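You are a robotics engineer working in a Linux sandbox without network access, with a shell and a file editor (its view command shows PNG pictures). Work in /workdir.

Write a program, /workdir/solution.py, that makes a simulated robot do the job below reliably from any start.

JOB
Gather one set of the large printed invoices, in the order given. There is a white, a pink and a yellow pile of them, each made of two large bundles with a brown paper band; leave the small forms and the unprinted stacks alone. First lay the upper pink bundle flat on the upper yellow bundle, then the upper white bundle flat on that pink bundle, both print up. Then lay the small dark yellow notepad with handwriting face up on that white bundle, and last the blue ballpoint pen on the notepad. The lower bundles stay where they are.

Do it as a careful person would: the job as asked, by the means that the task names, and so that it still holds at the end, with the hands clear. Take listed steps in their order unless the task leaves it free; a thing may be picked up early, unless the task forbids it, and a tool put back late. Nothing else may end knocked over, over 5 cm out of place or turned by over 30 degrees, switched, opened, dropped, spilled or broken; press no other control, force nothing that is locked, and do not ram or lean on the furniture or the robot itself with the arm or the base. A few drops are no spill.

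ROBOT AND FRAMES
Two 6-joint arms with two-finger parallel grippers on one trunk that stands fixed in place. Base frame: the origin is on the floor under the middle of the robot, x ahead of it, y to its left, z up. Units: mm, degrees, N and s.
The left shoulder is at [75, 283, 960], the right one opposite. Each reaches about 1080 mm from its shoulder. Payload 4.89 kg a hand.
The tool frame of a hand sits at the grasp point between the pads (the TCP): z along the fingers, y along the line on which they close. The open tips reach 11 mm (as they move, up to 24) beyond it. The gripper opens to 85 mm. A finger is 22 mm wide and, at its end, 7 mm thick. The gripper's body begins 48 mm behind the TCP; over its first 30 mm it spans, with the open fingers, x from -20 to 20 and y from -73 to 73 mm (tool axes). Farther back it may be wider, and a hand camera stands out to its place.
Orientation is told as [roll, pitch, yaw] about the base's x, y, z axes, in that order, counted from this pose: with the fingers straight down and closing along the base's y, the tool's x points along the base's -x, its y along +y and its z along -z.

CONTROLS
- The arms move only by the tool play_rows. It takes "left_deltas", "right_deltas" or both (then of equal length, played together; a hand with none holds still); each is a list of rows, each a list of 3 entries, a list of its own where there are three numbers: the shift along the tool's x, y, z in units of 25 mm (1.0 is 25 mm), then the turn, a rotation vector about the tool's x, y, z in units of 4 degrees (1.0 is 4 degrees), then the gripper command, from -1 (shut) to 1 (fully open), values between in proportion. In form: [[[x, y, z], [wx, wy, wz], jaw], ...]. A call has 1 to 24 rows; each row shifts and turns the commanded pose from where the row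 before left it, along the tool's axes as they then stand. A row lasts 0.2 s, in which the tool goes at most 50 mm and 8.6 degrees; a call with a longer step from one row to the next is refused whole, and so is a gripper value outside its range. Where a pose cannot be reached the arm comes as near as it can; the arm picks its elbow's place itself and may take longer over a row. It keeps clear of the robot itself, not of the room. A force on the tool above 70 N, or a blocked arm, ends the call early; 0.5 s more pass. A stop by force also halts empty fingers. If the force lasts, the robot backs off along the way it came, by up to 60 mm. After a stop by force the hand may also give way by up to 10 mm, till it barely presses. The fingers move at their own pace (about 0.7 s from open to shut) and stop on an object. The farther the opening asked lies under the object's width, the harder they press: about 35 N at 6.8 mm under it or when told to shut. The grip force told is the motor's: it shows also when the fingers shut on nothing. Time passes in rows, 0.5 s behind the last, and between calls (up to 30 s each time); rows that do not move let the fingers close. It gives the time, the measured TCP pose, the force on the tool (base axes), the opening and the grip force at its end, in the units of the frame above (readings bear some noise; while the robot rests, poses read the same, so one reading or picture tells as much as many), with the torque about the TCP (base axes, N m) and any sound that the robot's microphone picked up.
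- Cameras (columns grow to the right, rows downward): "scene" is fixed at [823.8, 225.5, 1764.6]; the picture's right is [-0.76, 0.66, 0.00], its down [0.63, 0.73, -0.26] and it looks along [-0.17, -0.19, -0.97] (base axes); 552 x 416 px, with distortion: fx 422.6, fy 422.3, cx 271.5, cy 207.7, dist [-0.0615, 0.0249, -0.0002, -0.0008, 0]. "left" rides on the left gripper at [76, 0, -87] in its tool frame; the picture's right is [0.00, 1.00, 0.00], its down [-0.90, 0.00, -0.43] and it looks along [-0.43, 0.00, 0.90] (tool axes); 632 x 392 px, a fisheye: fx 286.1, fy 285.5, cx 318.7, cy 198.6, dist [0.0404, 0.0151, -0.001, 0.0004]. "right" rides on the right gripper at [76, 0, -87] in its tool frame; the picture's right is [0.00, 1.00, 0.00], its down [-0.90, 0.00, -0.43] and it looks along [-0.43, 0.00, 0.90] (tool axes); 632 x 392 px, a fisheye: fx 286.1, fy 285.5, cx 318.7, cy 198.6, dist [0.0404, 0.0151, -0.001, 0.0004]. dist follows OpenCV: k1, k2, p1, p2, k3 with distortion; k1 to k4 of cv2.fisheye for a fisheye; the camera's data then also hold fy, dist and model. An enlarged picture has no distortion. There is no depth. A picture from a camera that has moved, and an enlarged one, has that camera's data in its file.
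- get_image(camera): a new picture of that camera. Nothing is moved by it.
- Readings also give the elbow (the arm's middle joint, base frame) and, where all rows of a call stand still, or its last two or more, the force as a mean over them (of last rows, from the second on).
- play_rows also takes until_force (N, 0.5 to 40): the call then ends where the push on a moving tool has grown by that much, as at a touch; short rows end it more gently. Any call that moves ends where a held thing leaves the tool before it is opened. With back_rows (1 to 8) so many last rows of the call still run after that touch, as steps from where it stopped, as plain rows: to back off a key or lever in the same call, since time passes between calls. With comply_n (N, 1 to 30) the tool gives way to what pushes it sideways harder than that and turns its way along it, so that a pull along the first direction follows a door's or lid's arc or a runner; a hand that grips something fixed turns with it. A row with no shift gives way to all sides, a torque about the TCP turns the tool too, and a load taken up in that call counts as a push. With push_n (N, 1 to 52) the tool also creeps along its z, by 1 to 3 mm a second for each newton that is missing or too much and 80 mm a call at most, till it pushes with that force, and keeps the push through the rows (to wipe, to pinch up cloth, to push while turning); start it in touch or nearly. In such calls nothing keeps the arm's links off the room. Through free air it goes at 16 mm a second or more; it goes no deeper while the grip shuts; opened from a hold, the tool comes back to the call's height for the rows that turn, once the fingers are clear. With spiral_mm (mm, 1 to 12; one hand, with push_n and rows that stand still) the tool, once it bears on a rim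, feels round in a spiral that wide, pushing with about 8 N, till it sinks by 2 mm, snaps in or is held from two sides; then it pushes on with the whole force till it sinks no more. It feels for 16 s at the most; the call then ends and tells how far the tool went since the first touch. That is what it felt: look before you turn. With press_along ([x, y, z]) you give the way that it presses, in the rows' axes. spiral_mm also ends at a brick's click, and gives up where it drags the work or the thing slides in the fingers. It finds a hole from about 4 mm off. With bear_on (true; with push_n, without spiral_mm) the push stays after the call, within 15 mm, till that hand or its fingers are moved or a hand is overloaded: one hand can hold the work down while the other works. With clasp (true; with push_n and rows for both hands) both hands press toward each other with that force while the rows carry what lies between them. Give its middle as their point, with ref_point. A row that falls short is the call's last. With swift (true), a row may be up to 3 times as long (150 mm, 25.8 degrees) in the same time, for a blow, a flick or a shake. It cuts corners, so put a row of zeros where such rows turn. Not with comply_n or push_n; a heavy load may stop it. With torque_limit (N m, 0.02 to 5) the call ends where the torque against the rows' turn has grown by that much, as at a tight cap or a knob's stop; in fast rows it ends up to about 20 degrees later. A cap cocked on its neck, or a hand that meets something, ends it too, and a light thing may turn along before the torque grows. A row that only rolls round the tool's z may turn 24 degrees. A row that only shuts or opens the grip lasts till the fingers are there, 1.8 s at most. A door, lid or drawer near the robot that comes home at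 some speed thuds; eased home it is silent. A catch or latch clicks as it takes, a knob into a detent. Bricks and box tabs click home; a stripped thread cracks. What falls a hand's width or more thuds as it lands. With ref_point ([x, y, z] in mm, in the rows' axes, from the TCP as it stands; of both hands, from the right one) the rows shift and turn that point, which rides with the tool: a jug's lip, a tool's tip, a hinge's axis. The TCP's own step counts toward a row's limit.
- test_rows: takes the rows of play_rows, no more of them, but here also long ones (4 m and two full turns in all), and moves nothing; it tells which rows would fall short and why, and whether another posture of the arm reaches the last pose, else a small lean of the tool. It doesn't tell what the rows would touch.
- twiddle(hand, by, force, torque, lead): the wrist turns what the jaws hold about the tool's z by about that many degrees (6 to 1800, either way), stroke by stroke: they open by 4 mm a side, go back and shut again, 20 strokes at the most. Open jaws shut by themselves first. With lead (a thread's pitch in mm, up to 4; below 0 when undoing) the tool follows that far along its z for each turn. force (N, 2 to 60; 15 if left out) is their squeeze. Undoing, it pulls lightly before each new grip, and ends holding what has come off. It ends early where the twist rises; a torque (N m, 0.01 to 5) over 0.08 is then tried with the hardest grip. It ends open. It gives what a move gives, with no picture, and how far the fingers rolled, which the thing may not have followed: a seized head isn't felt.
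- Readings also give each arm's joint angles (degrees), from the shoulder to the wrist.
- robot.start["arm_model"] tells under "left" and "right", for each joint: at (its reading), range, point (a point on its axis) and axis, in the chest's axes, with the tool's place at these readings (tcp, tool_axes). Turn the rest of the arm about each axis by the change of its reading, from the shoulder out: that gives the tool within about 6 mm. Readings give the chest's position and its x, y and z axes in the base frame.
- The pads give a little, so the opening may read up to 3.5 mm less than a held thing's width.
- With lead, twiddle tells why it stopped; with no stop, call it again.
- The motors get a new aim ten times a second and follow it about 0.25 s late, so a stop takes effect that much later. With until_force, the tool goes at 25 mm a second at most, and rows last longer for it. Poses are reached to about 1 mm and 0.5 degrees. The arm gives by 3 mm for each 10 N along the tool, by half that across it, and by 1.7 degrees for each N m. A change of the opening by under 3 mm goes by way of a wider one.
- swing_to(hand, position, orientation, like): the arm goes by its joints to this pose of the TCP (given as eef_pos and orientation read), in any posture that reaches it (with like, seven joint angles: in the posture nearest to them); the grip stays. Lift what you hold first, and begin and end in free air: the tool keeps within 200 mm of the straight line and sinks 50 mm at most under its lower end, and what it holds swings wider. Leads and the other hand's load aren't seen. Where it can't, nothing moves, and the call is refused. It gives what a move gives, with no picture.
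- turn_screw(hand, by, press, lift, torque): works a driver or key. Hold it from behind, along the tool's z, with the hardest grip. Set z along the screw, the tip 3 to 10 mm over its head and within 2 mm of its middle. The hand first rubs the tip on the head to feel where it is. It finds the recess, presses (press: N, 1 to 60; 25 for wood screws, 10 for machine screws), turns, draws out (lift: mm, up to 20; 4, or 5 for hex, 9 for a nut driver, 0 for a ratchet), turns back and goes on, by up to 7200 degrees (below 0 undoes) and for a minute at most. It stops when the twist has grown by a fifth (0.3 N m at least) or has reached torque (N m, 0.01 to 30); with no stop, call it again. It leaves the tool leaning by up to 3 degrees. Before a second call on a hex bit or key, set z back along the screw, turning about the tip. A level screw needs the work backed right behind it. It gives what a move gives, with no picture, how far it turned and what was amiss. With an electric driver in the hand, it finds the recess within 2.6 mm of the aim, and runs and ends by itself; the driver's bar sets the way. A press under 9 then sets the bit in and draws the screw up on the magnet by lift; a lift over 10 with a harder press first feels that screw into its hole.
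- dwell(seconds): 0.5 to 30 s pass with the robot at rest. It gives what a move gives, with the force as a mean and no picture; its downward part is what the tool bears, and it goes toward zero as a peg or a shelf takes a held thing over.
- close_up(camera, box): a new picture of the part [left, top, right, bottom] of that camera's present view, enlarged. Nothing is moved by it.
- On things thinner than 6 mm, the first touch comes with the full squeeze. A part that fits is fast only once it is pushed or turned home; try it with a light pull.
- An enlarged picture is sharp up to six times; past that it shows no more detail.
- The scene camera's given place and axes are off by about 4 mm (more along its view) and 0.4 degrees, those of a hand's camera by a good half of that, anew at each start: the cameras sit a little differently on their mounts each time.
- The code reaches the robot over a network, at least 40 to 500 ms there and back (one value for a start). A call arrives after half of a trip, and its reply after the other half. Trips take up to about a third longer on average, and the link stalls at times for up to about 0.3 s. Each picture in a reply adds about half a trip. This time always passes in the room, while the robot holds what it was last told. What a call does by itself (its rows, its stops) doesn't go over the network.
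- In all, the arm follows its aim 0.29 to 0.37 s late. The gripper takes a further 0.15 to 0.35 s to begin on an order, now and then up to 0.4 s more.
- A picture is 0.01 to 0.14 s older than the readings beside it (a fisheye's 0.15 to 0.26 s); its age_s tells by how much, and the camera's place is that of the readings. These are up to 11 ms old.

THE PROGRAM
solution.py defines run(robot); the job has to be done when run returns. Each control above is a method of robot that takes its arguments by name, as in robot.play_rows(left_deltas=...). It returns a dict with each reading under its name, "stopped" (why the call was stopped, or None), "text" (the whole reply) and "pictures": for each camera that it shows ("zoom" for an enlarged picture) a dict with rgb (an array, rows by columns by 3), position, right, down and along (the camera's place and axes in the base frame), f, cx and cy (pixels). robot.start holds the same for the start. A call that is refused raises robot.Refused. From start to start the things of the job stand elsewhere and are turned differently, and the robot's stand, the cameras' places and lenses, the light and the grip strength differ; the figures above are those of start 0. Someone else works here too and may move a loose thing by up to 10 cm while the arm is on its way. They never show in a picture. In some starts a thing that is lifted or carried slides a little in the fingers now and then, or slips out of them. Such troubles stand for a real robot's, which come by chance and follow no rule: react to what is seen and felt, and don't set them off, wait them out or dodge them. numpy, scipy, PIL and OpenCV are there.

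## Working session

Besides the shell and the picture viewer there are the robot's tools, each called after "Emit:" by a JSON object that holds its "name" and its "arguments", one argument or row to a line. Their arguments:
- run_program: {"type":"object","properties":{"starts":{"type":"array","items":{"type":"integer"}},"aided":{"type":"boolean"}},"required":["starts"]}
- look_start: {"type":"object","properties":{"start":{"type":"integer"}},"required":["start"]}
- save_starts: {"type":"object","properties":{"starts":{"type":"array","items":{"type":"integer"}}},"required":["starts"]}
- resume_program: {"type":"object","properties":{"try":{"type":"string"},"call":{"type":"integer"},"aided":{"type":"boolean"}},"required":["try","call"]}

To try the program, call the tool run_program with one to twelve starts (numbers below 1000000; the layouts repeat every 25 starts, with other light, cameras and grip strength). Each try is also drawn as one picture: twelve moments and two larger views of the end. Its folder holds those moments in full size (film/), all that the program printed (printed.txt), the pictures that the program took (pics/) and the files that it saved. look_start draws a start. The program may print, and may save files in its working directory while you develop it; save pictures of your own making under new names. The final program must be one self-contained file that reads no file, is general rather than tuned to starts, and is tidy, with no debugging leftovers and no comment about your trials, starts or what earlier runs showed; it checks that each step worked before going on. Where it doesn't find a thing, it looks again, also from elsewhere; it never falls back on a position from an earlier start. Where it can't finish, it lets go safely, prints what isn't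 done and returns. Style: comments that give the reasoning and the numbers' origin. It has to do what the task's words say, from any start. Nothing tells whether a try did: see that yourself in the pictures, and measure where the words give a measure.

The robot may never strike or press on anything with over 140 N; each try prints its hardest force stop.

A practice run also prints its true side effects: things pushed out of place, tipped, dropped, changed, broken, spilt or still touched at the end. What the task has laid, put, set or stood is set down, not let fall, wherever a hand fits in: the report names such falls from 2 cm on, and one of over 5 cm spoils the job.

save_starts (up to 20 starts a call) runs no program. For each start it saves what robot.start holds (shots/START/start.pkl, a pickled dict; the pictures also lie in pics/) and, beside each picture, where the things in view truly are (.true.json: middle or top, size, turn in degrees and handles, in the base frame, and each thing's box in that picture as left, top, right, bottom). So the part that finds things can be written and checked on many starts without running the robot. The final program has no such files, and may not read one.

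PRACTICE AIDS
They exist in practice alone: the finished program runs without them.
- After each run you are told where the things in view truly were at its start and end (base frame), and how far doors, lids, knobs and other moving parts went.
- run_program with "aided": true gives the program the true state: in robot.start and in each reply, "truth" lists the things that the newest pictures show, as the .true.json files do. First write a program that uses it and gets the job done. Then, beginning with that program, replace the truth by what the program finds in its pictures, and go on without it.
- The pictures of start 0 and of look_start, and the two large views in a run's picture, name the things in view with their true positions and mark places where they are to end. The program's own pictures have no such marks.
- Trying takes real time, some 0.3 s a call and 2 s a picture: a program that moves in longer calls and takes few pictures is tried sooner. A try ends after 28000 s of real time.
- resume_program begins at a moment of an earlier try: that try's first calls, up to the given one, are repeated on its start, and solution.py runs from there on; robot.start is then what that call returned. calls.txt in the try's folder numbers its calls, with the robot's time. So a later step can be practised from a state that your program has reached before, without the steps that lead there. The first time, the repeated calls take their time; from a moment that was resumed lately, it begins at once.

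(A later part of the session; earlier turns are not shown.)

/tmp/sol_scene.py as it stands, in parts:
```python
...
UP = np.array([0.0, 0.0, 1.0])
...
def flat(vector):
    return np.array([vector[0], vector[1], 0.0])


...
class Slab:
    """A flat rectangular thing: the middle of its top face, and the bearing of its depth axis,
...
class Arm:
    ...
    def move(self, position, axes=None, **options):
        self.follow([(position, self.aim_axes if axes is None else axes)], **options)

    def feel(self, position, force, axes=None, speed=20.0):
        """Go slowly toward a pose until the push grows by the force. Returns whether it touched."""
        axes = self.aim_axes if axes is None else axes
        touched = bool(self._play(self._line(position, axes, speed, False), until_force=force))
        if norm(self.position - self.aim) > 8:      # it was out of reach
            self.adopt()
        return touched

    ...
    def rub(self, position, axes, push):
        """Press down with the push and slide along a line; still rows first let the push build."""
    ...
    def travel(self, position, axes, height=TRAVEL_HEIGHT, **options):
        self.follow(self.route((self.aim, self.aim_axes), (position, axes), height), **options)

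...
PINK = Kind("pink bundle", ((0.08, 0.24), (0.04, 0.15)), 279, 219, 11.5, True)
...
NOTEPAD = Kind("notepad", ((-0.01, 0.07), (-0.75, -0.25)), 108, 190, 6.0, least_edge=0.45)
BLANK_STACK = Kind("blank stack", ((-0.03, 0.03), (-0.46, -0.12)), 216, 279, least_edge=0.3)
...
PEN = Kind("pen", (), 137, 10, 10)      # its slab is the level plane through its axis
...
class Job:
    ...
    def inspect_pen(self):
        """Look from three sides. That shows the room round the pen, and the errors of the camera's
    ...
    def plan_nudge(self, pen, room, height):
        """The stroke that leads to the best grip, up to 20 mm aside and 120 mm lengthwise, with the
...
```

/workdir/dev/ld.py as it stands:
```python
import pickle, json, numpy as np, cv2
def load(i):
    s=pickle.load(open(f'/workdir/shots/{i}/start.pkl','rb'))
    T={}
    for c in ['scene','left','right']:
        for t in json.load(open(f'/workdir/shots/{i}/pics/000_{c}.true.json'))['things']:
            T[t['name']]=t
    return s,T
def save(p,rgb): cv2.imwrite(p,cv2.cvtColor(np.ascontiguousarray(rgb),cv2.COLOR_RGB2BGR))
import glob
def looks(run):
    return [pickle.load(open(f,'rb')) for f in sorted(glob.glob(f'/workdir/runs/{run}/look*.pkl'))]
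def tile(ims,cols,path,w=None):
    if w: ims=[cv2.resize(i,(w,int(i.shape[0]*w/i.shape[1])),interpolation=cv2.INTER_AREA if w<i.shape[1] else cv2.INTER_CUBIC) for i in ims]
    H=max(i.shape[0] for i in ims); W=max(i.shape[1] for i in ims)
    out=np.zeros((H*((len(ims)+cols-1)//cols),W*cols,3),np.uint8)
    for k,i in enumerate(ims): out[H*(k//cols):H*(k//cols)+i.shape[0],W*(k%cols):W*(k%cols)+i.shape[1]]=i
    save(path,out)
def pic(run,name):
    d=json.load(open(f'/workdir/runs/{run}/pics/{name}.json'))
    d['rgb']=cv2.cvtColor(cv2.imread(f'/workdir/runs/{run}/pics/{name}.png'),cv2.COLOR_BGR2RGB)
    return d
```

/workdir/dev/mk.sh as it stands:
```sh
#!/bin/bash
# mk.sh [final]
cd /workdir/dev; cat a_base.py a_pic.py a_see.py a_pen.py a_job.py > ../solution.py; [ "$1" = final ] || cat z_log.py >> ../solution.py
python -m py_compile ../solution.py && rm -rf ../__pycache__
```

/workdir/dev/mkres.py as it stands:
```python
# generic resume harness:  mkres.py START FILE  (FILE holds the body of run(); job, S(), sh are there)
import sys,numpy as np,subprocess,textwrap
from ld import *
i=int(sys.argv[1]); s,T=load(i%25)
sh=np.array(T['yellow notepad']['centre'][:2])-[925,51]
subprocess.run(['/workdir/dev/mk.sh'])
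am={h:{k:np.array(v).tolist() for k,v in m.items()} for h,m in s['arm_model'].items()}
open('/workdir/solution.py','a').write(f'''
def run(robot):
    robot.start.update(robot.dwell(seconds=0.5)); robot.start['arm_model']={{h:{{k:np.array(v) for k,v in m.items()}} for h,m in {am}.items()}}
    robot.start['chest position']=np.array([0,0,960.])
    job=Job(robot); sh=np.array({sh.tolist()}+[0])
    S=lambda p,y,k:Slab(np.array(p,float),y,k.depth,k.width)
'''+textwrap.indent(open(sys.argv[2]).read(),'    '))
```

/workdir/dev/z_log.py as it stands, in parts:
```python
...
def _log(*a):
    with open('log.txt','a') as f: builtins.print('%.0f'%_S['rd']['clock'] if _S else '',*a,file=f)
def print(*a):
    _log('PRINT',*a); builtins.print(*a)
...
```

```bash
cd /workdir/dev; cat > /tmp/setup.py <<'EOF'
job.guide,job.carrier=job.arms if HAND_=='left' else job.arms[::-1]
job.left_behind=[S(np.array([697,14,772])+sh,1,PINK),S(np.array([700,240,772.5])+sh,0,PINK)]
job.places[NOTEPAD]=S(np.array([690,-262,811.6])+sh,-5,NOTEPAD)
job.supports=job.left_behind+[S(np.array([688,-261,783])+sh,-5,PINK),S(np.array([688,-261,806])+sh,-5,PINK),S(np.array([1000,1,839])+sh,1.5,BLANK_STACK),job.places[NOTEPAD]]
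def truth(tag=''):
    r=robot.get_image(camera=job.guide.hand)
    for t in r.get('truth',[]):
        if 'pen' in t['name'].split(): _log(tag,'TRUE',t['centre'],t['yaw'],t.get('tilt'),_st(job.guide),'tips',job.guide.position+job.guide.axes[:,2]*24)
EOF
(echo "HAND_='left'"; cat /tmp/setup.py; cat <<'EOF'
job.places[PEN]=Slab(np.array([1044.,132,766.]),0,137,10)
arm=job.guide
pen,room=job.inspect_pen(); truth()
stroke,position,axes=job.plan_nudge(pen,room,888.); _log(axes.round(2).tolist())
arm.travel(flat(position) + UP * 888, axes, 888, opening=4.0, exact=True); truth('above')
arm.feel(position - UP * 10, 2.5, speed=25); truth('felt')
arm.aim = flat(position) + UP * arm.position[2]
for k in range(4):
    arm.rub(arm.aim + stroke/4, axes, 4.0); truth('rub')
arm.move(flat(arm.aim) + UP * 888, speed=60); truth('up')
EOF
) > /tmp/body3.py; python mkres.py 157 /tmp/body3.py
```

```text
(no output)
```

Emit:
{"name": "resume_program", "arguments": {
  "try": "031_start157",
  "call": 160,
  "aided": true
}}

```text
start 157: the program ran to its end; ended at 421 s after 25 calls; force stops 0; side effects: none; picture: runs/037_start157/film.png
truly, at the start (base frame, mm): banded pink invoice bundle 01257 middle [746.0, -37.0, 777.0], turned -89.0 degrees; banded yellow invoice bundle 01257 middle [738.0, -313.0, 777.0], turned -96.0 degrees; banded white invoice bundle 01257 middle [752.0, 191.0, 778.0], turned -90.0 degrees; yellow notepad middle [975.0, 1.0, 842.0], turned -90.0 degrees; blue ballpoint pen middle [975.0, 134.0, 766.0], turned -180.0 degrees; banded yellow invoice bundle 01401 middle [739.0, -312.0, 766.0], turned -96.0 degrees; banded pink invoice bundle 01401 middle [747.0, -36.0, 766.0], turned -89.0 degrees; banded white invoice bundle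 01401 middle [750.0, 190.0, 766.0], turned -90.0 degrees
truly, at the end (base frame, mm): banded pink invoice bundle 01257 middle [740.0, -313.0, 788.0], turned -95.0 degrees; banded yellow invoice bundle 01257 middle [739.0, -313.0, 777.0], turned -95.0 degrees; banded white invoice bundle 01257 middle [740.0, -313.0, 800.0], turned -95.0 degrees; yellow notepad middle [744.0, -315.0, 809.0], turned -95.0 degrees; blue ballpoint pen middle [1043.0, 144.0, 764.0], turned -180.0 degrees; small clear cup middle [972.0, 212.0, 778.0], turned -90.0 degrees; taped paper box middle [1056.0, 9.0, 789.0], turned -92.0 degrees; job card pad middle [1166.0, 192.0, 761.0], turned -56.0 degrees; blank yellow paper stack middle [1052.0, -50.0, 836.0], turned -88.0 degrees; white paper stack middle [1049.0, -54.0, 825.0], turned -89.0 degrees; grey rag middle [1082.0, 331.0, 762.0], its own corners [[1000.0, 388.0, 761.0], [1019.0, 253.0, 761.0], [1169.0, 275.0, 762.0], [1141.0, 411.0, 761.0]], 92% lying open; white plastic cup middle [1218.0, 286.0, 806.0], turned -90.0 degrees; green rag middle [1056.0, 380.0, 776.0], its own corners [[957.0, 519.0, 763.0], [965.0, 246.0, 761.0], [1163.0, 266.0, 761.0], [1156.0, 509.0, 761.0]], 56% lying open; rubber band ball middle [1252.0, 37.0, 789.0], turned -90.0 degrees; white eraser middle [1288.0, 156.0, 772.0], turned -93.0 degrees; correction fluid cap middle [1292.0, 222.0, 803.0], turned -90.0 degrees
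```

```bash
cd /workdir; grep -v '    fit' runs/037_start157/log.txt | cut -c1-200; cat /tmp/scene.txt; cd dev; python - <<'EOF'
from ld import *
import os
r='037_start157'
names=sorted(f[:-4] for f in os.listdir(f'../runs/{r}/pics') if f.endswith('.png'))
print(names)
tile([pic(r,n)['rgb'][120:,150:480] for n in names[-7:-1]],3,'/tmp/a.png',500)
EOF
```

```text
378 spot (, pen, [1044.  132.  766.], 190) -> S([1042.2  132.7  765.8] 0.0) 
382 spot (, pen, [1042.2  132.7  765.8], 30) -> S([1044.   130.2  765.8] 0.0) 
390 spot (, pen, [1042.2  132.7  765.8], 30) -> S([1044.7  133.4  765.8] 0.0) 
390 inspect_pen () -> (S([1043.6  132.1  765.8] 0.0), ) 
390  TRUE [1043.0, 133.0, 766.0] -180.0 0 left p[978.1 110.2 912.9] F[ 1.  -0.1  0.1] M[-0.02, 0.02, 0.01] w85.3 tips [988.  108.6 891.1]
390 plan_nudge (S([1043.6  132.1  765.8] 0.0), , 888.0) -> ([ 0. 20.  0.], [1030.1  132.3  799.1], z[0.49, -0.17, -0.85]) 
390 [[-0.09, -0.87, 0.49], [-0.98, 0.0, -0.17], [0.15, -0.5, -0.85]]
402 above TRUE [1043.0, 133.0, 766.0] -180.0 0 left p[1029.6  132.9  888.4] F[-0.6 -0.3 -0.3] M[0.02, -0.04, -0.02] w4.8 tips [1041.4  128.6  868. ]
407 feel ([1030.1  132.3  789.1], 2.5) -> True left p[1028.3  131.   794.9] F[-0.9 -0.2  1.7] M[0.02, 0.02, 0.0] w4.4
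407 felt TRUE [1043.0, 133.0, 766.0] -180.0 0 left p[1028.3  131.   794.9] F[-0.9 -0.2  1.7] M[0.02, 0.02, 0.0] w4.4 tips [1040.1  126.7  774.5]
410 rub ([1030.1  137.3  794.9], z[0.49, -0.17, -0.85], 4.0) -> None left p[1028.4  136.9  794.7] F[-1.   0.6  3.3] M[0.02, -0.02, -0.02] w4.4
410 rub TRUE [1043.0, 136.0, 766.0] -180.0 35 left p[1028.4  136.9  794.7] F[-1.   0.6  3.3] M[0.02, -0.02, -0.02] w4.4 tips [1040.2  132.8  774.2]
412 rub ([1030.1  142.3  794.7], z[0.49, -0.17, -0.85], 4.0) -> None left p[1028.1  142.   794.2] F[-2.  -0.5  4.4] M[-0.03, 0.02, -0.03] w4.4
412 rub TRUE [1043.0, 139.0, 766.0] -180.0 64 left p[1028.1  142.   794.2] F[-2.  -0.5  4.4] M[-0.03, 0.02, -0.03] w4.4 tips [1039.9  137.8  773.7]
415 rub ([1030.1  147.3  794.2], z[0.49, -0.17, -0.85], 4.0) -> None left p[1028.2  146.9  793.6] F[-0.7  1.   3.6] M[-0.03, -0.03, -0.03] w4.4
415 rub TRUE [1043.0, 141.0, 765.0] -180.0 95 left p[1028.2  146.9  793.6] F[-0.7  1.   3.6] M[-0.03, -0.03, -0.03] w4.4 tips [1040.   142.8  773.1]
417 rub ([1030.1  152.3  793.6], z[0.49, -0.17, -0.85], 4.0) -> None left p[1027.9  151.6  793.8] F[-0.8  0.1  4.4] M[0.01, 0.02, -0.02] w4.4
417 rub TRUE [1043.0, 144.0, 764.0] -180.0 121 left p[1027.9  151.6  793.8] F[-0.8  0.1  4.4] M[0.01, 0.02, -0.02] w4.4 tips [1039.7  147.5  773.3]
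420 up TRUE [1043.0, 144.0, 764.0] -180.0 123 left p[1028.8  151.2  883.8] F[-0.1  0.9  0.4] M[0.0, -0.01, -0.01] w4.8 tips [1040.5  147.1  863.3]
['197_left', '200_left', '202_left', '206_left', '207_left', '211_left', '213_left', '216_left', '218_left', '220_left', '222_left', '224_left']
```

View /tmp/a.png

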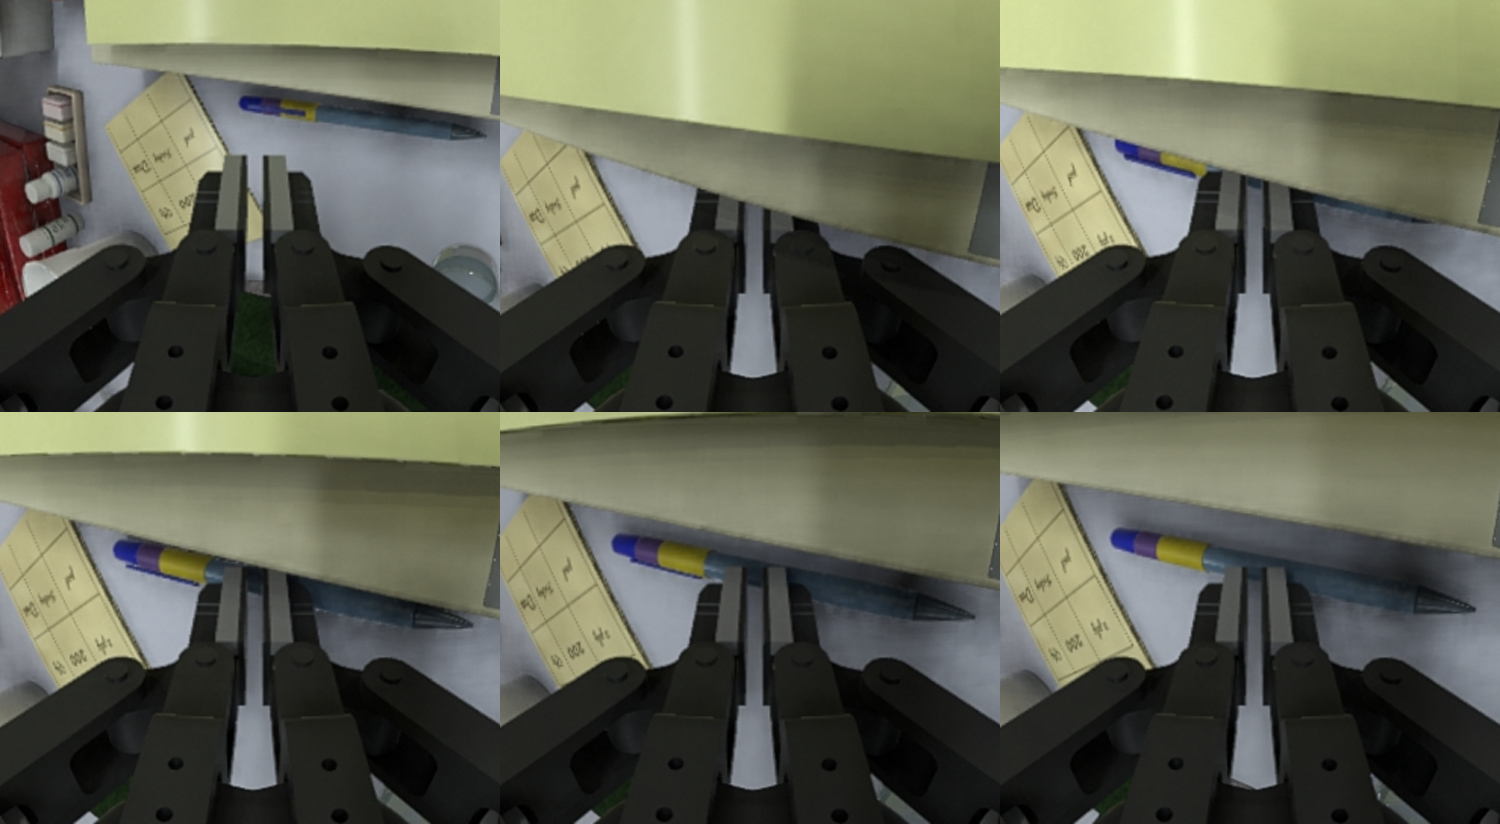

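```bash
cd /workdir; ls dev; wc -l dev/a_*.py; cat /tmp/scene.txt | tail -30; ps aux | grep bench | head
```

```text
a_base.py
a_job.py
a_pen.py
a_pic.py
a_see.py
b.sh
bench.py
data.py
dbg.py
e1.py
e2.py
e3.py
e4.py
final_v1.py
final_v2.py
h_hold.py
inj_plans.txt
kin.py
ld.py
lib0.py
m0.png
m1.png
m2.png
mk.sh
mkpen.py
mkres.py
o0.txt
o1.txt
old
penlab.py
s0.png
t_job.py
v.png
v1.py
v2.py
v3.py
v4.py
v5.py
v6.py
v7.py
v8.py
v9.py
w1.py
w2.py
w3.py
w4.py
w5.py
w6.py
x1.py
x2.py
x3.py
x4.py
x5.py
x6.py
y1.py
y2.py
y3.py
y4.py
y5.py
z_inj.py
z_log.py
  275 dev/a_base.py
  537 dev/a_job.py
  123 dev/a_pen.py
   71 dev/a_pic.py
  186 dev/a_see.py
 1192 total
agent    10403  0.0  0.0   4320  2672 ?        S    07:05   0:00 grep bench
```

```bash
cd /workdir; cat dev/a_base.py
```

```text
"""Gather one set of invoices: pink on yellow, white on pink, notepad on white, pen on notepad.

A bundle (letter size) and the notepad are far wider than the gripper and lie flat, so they are
moved the way a person does it with one hand: two fingertips slide the top one until it juts out
over the edge of its pile, a level hand pinches the part that juts out, carries it low and sets
it down jutting out again (the lower finger needs that room), and the fingertips slide it home.
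One arm, the guide, points down: it looks and slides. The other, the carrier, lies level.
All lengths are in mm, angles in degrees, forces in N, in the robot's base frame.
"""
from dataclasses import dataclass, replace
from itertools import product

import cv2
import numpy as np
from scipy import ndimage
from scipy.spatial.transform import Rotation

UP = np.array([0.0, 0.0, 1.0])
TOOL_DOWN = np.diag([-1.0, 1.0, -1.0])      # tool axes at orientation [0, 0, 0]
CAMERA_ON_HAND = np.array([76.0, 0.0, -87.0])
WORK_MIDDLE = np.array([780.0, 0.0, 800.0])  # where both arms reach on a desk; pictures give the true heights
TRAVEL_HEIGHT = 930.0                        # a TCP this high clears stacks of paper on a desk


class Trouble(Exception):
    """A step did not work out."""


def order(robot, control, **arguments):
    """Call one of the robot's controls. A refusal is trouble like any other."""
    try:
        return getattr(robot, control)(**arguments)
    except robot.Refused as refusal:
        raise Trouble(f"{control} was refused: {refusal}") from None


# ---------------------------------------------------------------- geometry

def heading(angle):
    return np.array([np.cos(np.radians(angle)), np.sin(np.radians(angle)), 0.0])


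def bearing(vector):
    return float(np.degrees(np.arctan2(vector[1], vector[0])))


def wrap(angle, period=360.0):
    return (angle + period / 2) % period - period / 2


def turn(axis, angle):
    return Rotation.from_euler(axis, angle, degrees=True).as_matrix()


def flat(vector):
    return np.array([vector[0], vector[1], 0.0])


def norm(vector):
    return float(np.linalg.norm(vector))


def pointing_down(azimuth, tilt=0.0):
    """Tool axes with the fingers down, their tips swung toward the azimuth by the tilt."""
    return turn("z", azimuth) @ turn("y", -tilt) @ TOOL_DOWN


@dataclass
class Slab:
    """A flat rectangular thing: the middle of its top face, and the bearing of its depth axis,
    which is the axis that points away from the robot when the thing lies as wanted."""
    top: np.ndarray
    yaw: float
    depth: float
    width: float

    @property
    def axis(self):
        return heading(self.yaw)

    @property
    def side(self):
        return heading(self.yaw + 90)

    @property
    def front(self):
        """The middle of the edge that faces the robot."""
        return self.top - self.axis * self.depth / 2

    def at_height(self, z):
        return replace(self, top=flat(self.top) + UP * z)

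    def covers(self, points, margin=0.0):
        offset = np.asarray(points) - self.top
        return ((np.abs(offset @ self.axis) < self.depth / 2 + margin)
                & (np.abs(offset @ self.side) < self.width / 2 + margin))


# ---------------------------------------------------------------- arms

def tip_reach(opening):
    """How far the fingertips reach beyond the TCP: 11 mm wide open, 24 shut, on the arc of a
    57 mm link whose pivot lies 5 mm outside the shut pad's joint."""
    return float(np.sqrt(57.0 ** 2 - (opening / 2 - 5) ** 2) - 32.7)


class Arm:
    """One arm. Rows go on from the commanded pose, not the measured one, so that pose is kept."""

    def __init__(self, robot, readings, hand):
        self.robot, self.readings, self.hand = robot, readings, hand
        self.sign = 1.0 if hand == "left" else -1.0
        self.opening = 85.0
        self.is_level = False
        model = robot.start["arm_model"][hand]
        joints, axes = np.array(model["point"]), np.array(model["axis"])
        self.base = joints[0] + robot.start["chest position"]
        in_plane = lambda v: norm(v - axes[1] * (v @ axes[1]))
        self.span = in_plane(joints[3] - joints[1]) + in_plane(joints[4] - joints[3])
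        self.offset = abs((joints[5] - joints[0]) @ axes[1])
        self.wrist_link = abs((joints[6] - joints[5]) @ axes[5])
        self.hand_length = abs((model["tcp"] - joints[5]) @ axes[6])
        self.adopt()

    def read(self, name):
        return np.array(self.readings[f"{self.hand}_{name}"], float)

    @property
    def position(self):
        return self.read("eef_pos")

    @property
    def axes(self):
        return Rotation.from_euler("xyz", self.read("orientation"), degrees=True).as_matrix() @ TOOL_DOWN

    def adopt(self):
        """Take the measured pose as the commanded one, as the robot does after a stop."""
        self.aim, self.aim_axes = self.position, self.axes

    def toward(self, point):
        """Bearing of the plane in which the arm stands when it works at the point."""
        line = flat(point - self.base)
        return bearing(line) + self.sign * np.degrees(np.arcsin(min(1.0, self.offset / norm(line))))

    def roll(self, position, axes):
        """How far a hand that points down is turned out of the arm's plane."""
        return wrap(bearing(axes[:, 1]) - 90 - self.toward(position))

    def reaches(self, position, axes):
        """Whether the pose is in reach with the wrist in its downward posture and the elbow still
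        bent by some 25 degrees (97.5 % of the span), short of which the arm tracks badly. The
        last joint turns 175 degrees either way."""
        wrist = position - axes[:, 2] * self.hand_length
        normal = heading(self.toward(wrist) + 90)
        link = np.cross(axes[:, 2], normal)
        inner = wrist - self.wrist_link * link / norm(link) - self.base
        return norm(inner - normal * (inner @ normal)) < 0.975 * self.span and abs(self.roll(position, axes)) < 145

    def _rows(self, poses):
        rows, position, axes = [], self.aim, self.aim_axes
        for new_position, new_axes in poses:
            shift = axes.T @ (new_position - position) / 25
            twist = Rotation.from_matrix(axes.T @ new_axes).as_rotvec(degrees=True) / 4
            rows.append([shift.tolist(), twist.tolist(), float(self.opening / 42.5 - 1)])
            position, axes = new_position, new_axes
        return rows

    def _line(self, position, axes, speed, eased, start=None):
        """Poses 0.2 s apart on a straight line; eased ones start and end slowly."""
        origin, origin_axes = start or (self.aim, self.aim_axes)
        twist = Rotation.from_matrix(origin_axes.T @ axes).as_rotvec()
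        seconds = max(norm(position - origin) / speed, np.degrees(norm(twist)) / min(40.0, speed / 2))
        count = max(1, int(np.ceil(seconds / 0.2)))
        steps = np.r_[0.5, np.ones(count - 1), 0.5] if eased else np.ones(count)
        return [(origin + (position - origin) * part,
                 origin_axes @ Rotation.from_rotvec(twist * part).as_matrix())
                for part in np.cumsum(steps) / steps.sum()]

    def _play(self, poses, **options):
        """Play poses, 24 to a call. Returns why the robot stopped early, or None."""
        for first in range(0, len(poses), 24):
            part = poses[first:first + 24]
            reply = order(self.robot, "play_rows", **{f"{self.hand}_deltas": self._rows(part)}, **options)
            self.readings.update(reply)
            self.aim, self.aim_axes = part[-1]
            if reply["stopped"]:
                self.adopt()
                return reply["stopped"]
        return None

    def follow(self, poses, opening=None, speed=240.0, exact=False):
        """Go through free air by straight lines from pose to pose, and check the arrival."""
        if opening is not None:
            self.opening = opening
        path = [(self.aim, self.aim_axes)]
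        for position, axes in poses:
            path += self._line(position, axes, speed, True, path[-1])
        goal = path[-1]
        stopped = self._play(path[1:] + [goal] * 2)
        if stopped and "held thing" in stopped and self.opening > 0:
            # Open fingers that were splayed on paper count as holding it, so leaving it is no loss.
            return self.follow(poses, speed=speed, exact=exact)
        if not stopped and (0 if exact else 6) < norm(self.position - goal[0]) < 25:
            self.adopt()        # take out what is left between the aim and the true pose
            stopped = self._play([goal] * 2)
        if stopped or norm(self.position - goal[0]) > 8:
            self.adopt()
            raise Trouble(f"the {self.hand} hand did not get to {np.round(goal[0])} ({stopped or 'out of reach'})")

    def move(self, position, axes=None, **options):
        self.follow([(position, self.aim_axes if axes is None else axes)], **options)

    def feel(self, position, force, axes=None, speed=20.0):
        """Go slowly toward a pose until the push grows by the force. Returns whether it touched."""
        axes = self.aim_axes if axes is None else axes
        touched = bool(self._play(self._line(position, axes, speed, False), until_force=force))
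        if norm(self.position - self.aim) > 8:      # it was out of reach
            self.adopt()
        return touched

    def rest(self, rows=4):
        """Stand still. The force that comes with this is a mean, not a single reading."""
        self._play([(self.aim, self.aim_axes)] * rows)
        return self.read("force")

    def set_jaws(self, opening):
        """Open or shut on the spot: 0.75 s at most to begin, 0.7 s to travel."""
        self.opening = opening
        self.rest(6)
        return float(self.read("grip_width"))

    def rub(self, position, axes, push):
        """Press down with the push and slide along a line; still rows first let the push build."""
        poses = self._line(position, axes, 35.0, True)
        while poses:
            part, poses = poses[:19], poses[19:]
            self._play([(self.aim, self.aim_axes)] * 3 + part + [part[-1]] * 2,
                       push_n=push, press_along=(self.aim_axes.T @ -UP).tolist())
        self.aim = flat(self.aim) + UP * self.position[2]

    def route(self, origin, goal, height):
        """The poses that lead from one pose to another: up to the height, over, and down."""
        (start, start_axes), (end, end_axes) = origin, goal
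        if norm(flat(end - start)) < 30 and norm(end_axes - start_axes) < 0.3:
            return [goal]
        height = max(height, min(start[2], end[2]))
        stops = [(flat(start) + UP * height, start_axes)] if start[2] < height - 1 else []
        twist = self.roll(*goal) - self.roll(*origin)
        if not self.is_level and abs(twist) > 130:
            # The short way round may pass the last joint's limit, so turn by halves. Halfway the
            # hand may lean any way, which is in reach up to some 700 mm from the shoulder.
            middle = flat(start + end) / 2 + UP * height
            middle -= heading(self.toward(middle)) * max(0.0, norm(flat(middle - self.base)) - 700)
            stops.append((middle, turn("z", twist / 2 + self.toward(middle) - self.toward(start)) @ start_axes))
        if end[2] < height - 1:
            stops.append((flat(end) + UP * height, end_axes))
        return stops + [goal]

    def travel(self, position, axes, height=TRAVEL_HEIGHT, **options):
        self.follow(self.route((self.aim, self.aim_axes), (position, axes), height), **options)

    def can_follow(self, poses):
        reply = order(self.robot, "test_rows", **{f"{self.hand}_deltas": self._rows(poses)})
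        return "fall short" not in reply["text"]

    def swing(self, position, axes, like):
        """Change the arm's posture on the way to a pose."""
        orientation = Rotation.from_matrix(axes @ TOOL_DOWN.T).as_euler("xyz", degrees=True)
        self.readings.update(order(self.robot, "swing_to", hand=self.hand, position=position.tolist(),
                                   orientation=orientation.tolist(), like=like))
        self.adopt()

    def lying_level(self, azimuth, dip=0.0):
        """Tool axes with the jaws closing vertically and the camera toward the robot's middle."""
        return turn("z", azimuth) @ turn("y", dip - 90) @ turn("z", 90 * self.sign) @ TOOL_DOWN
```

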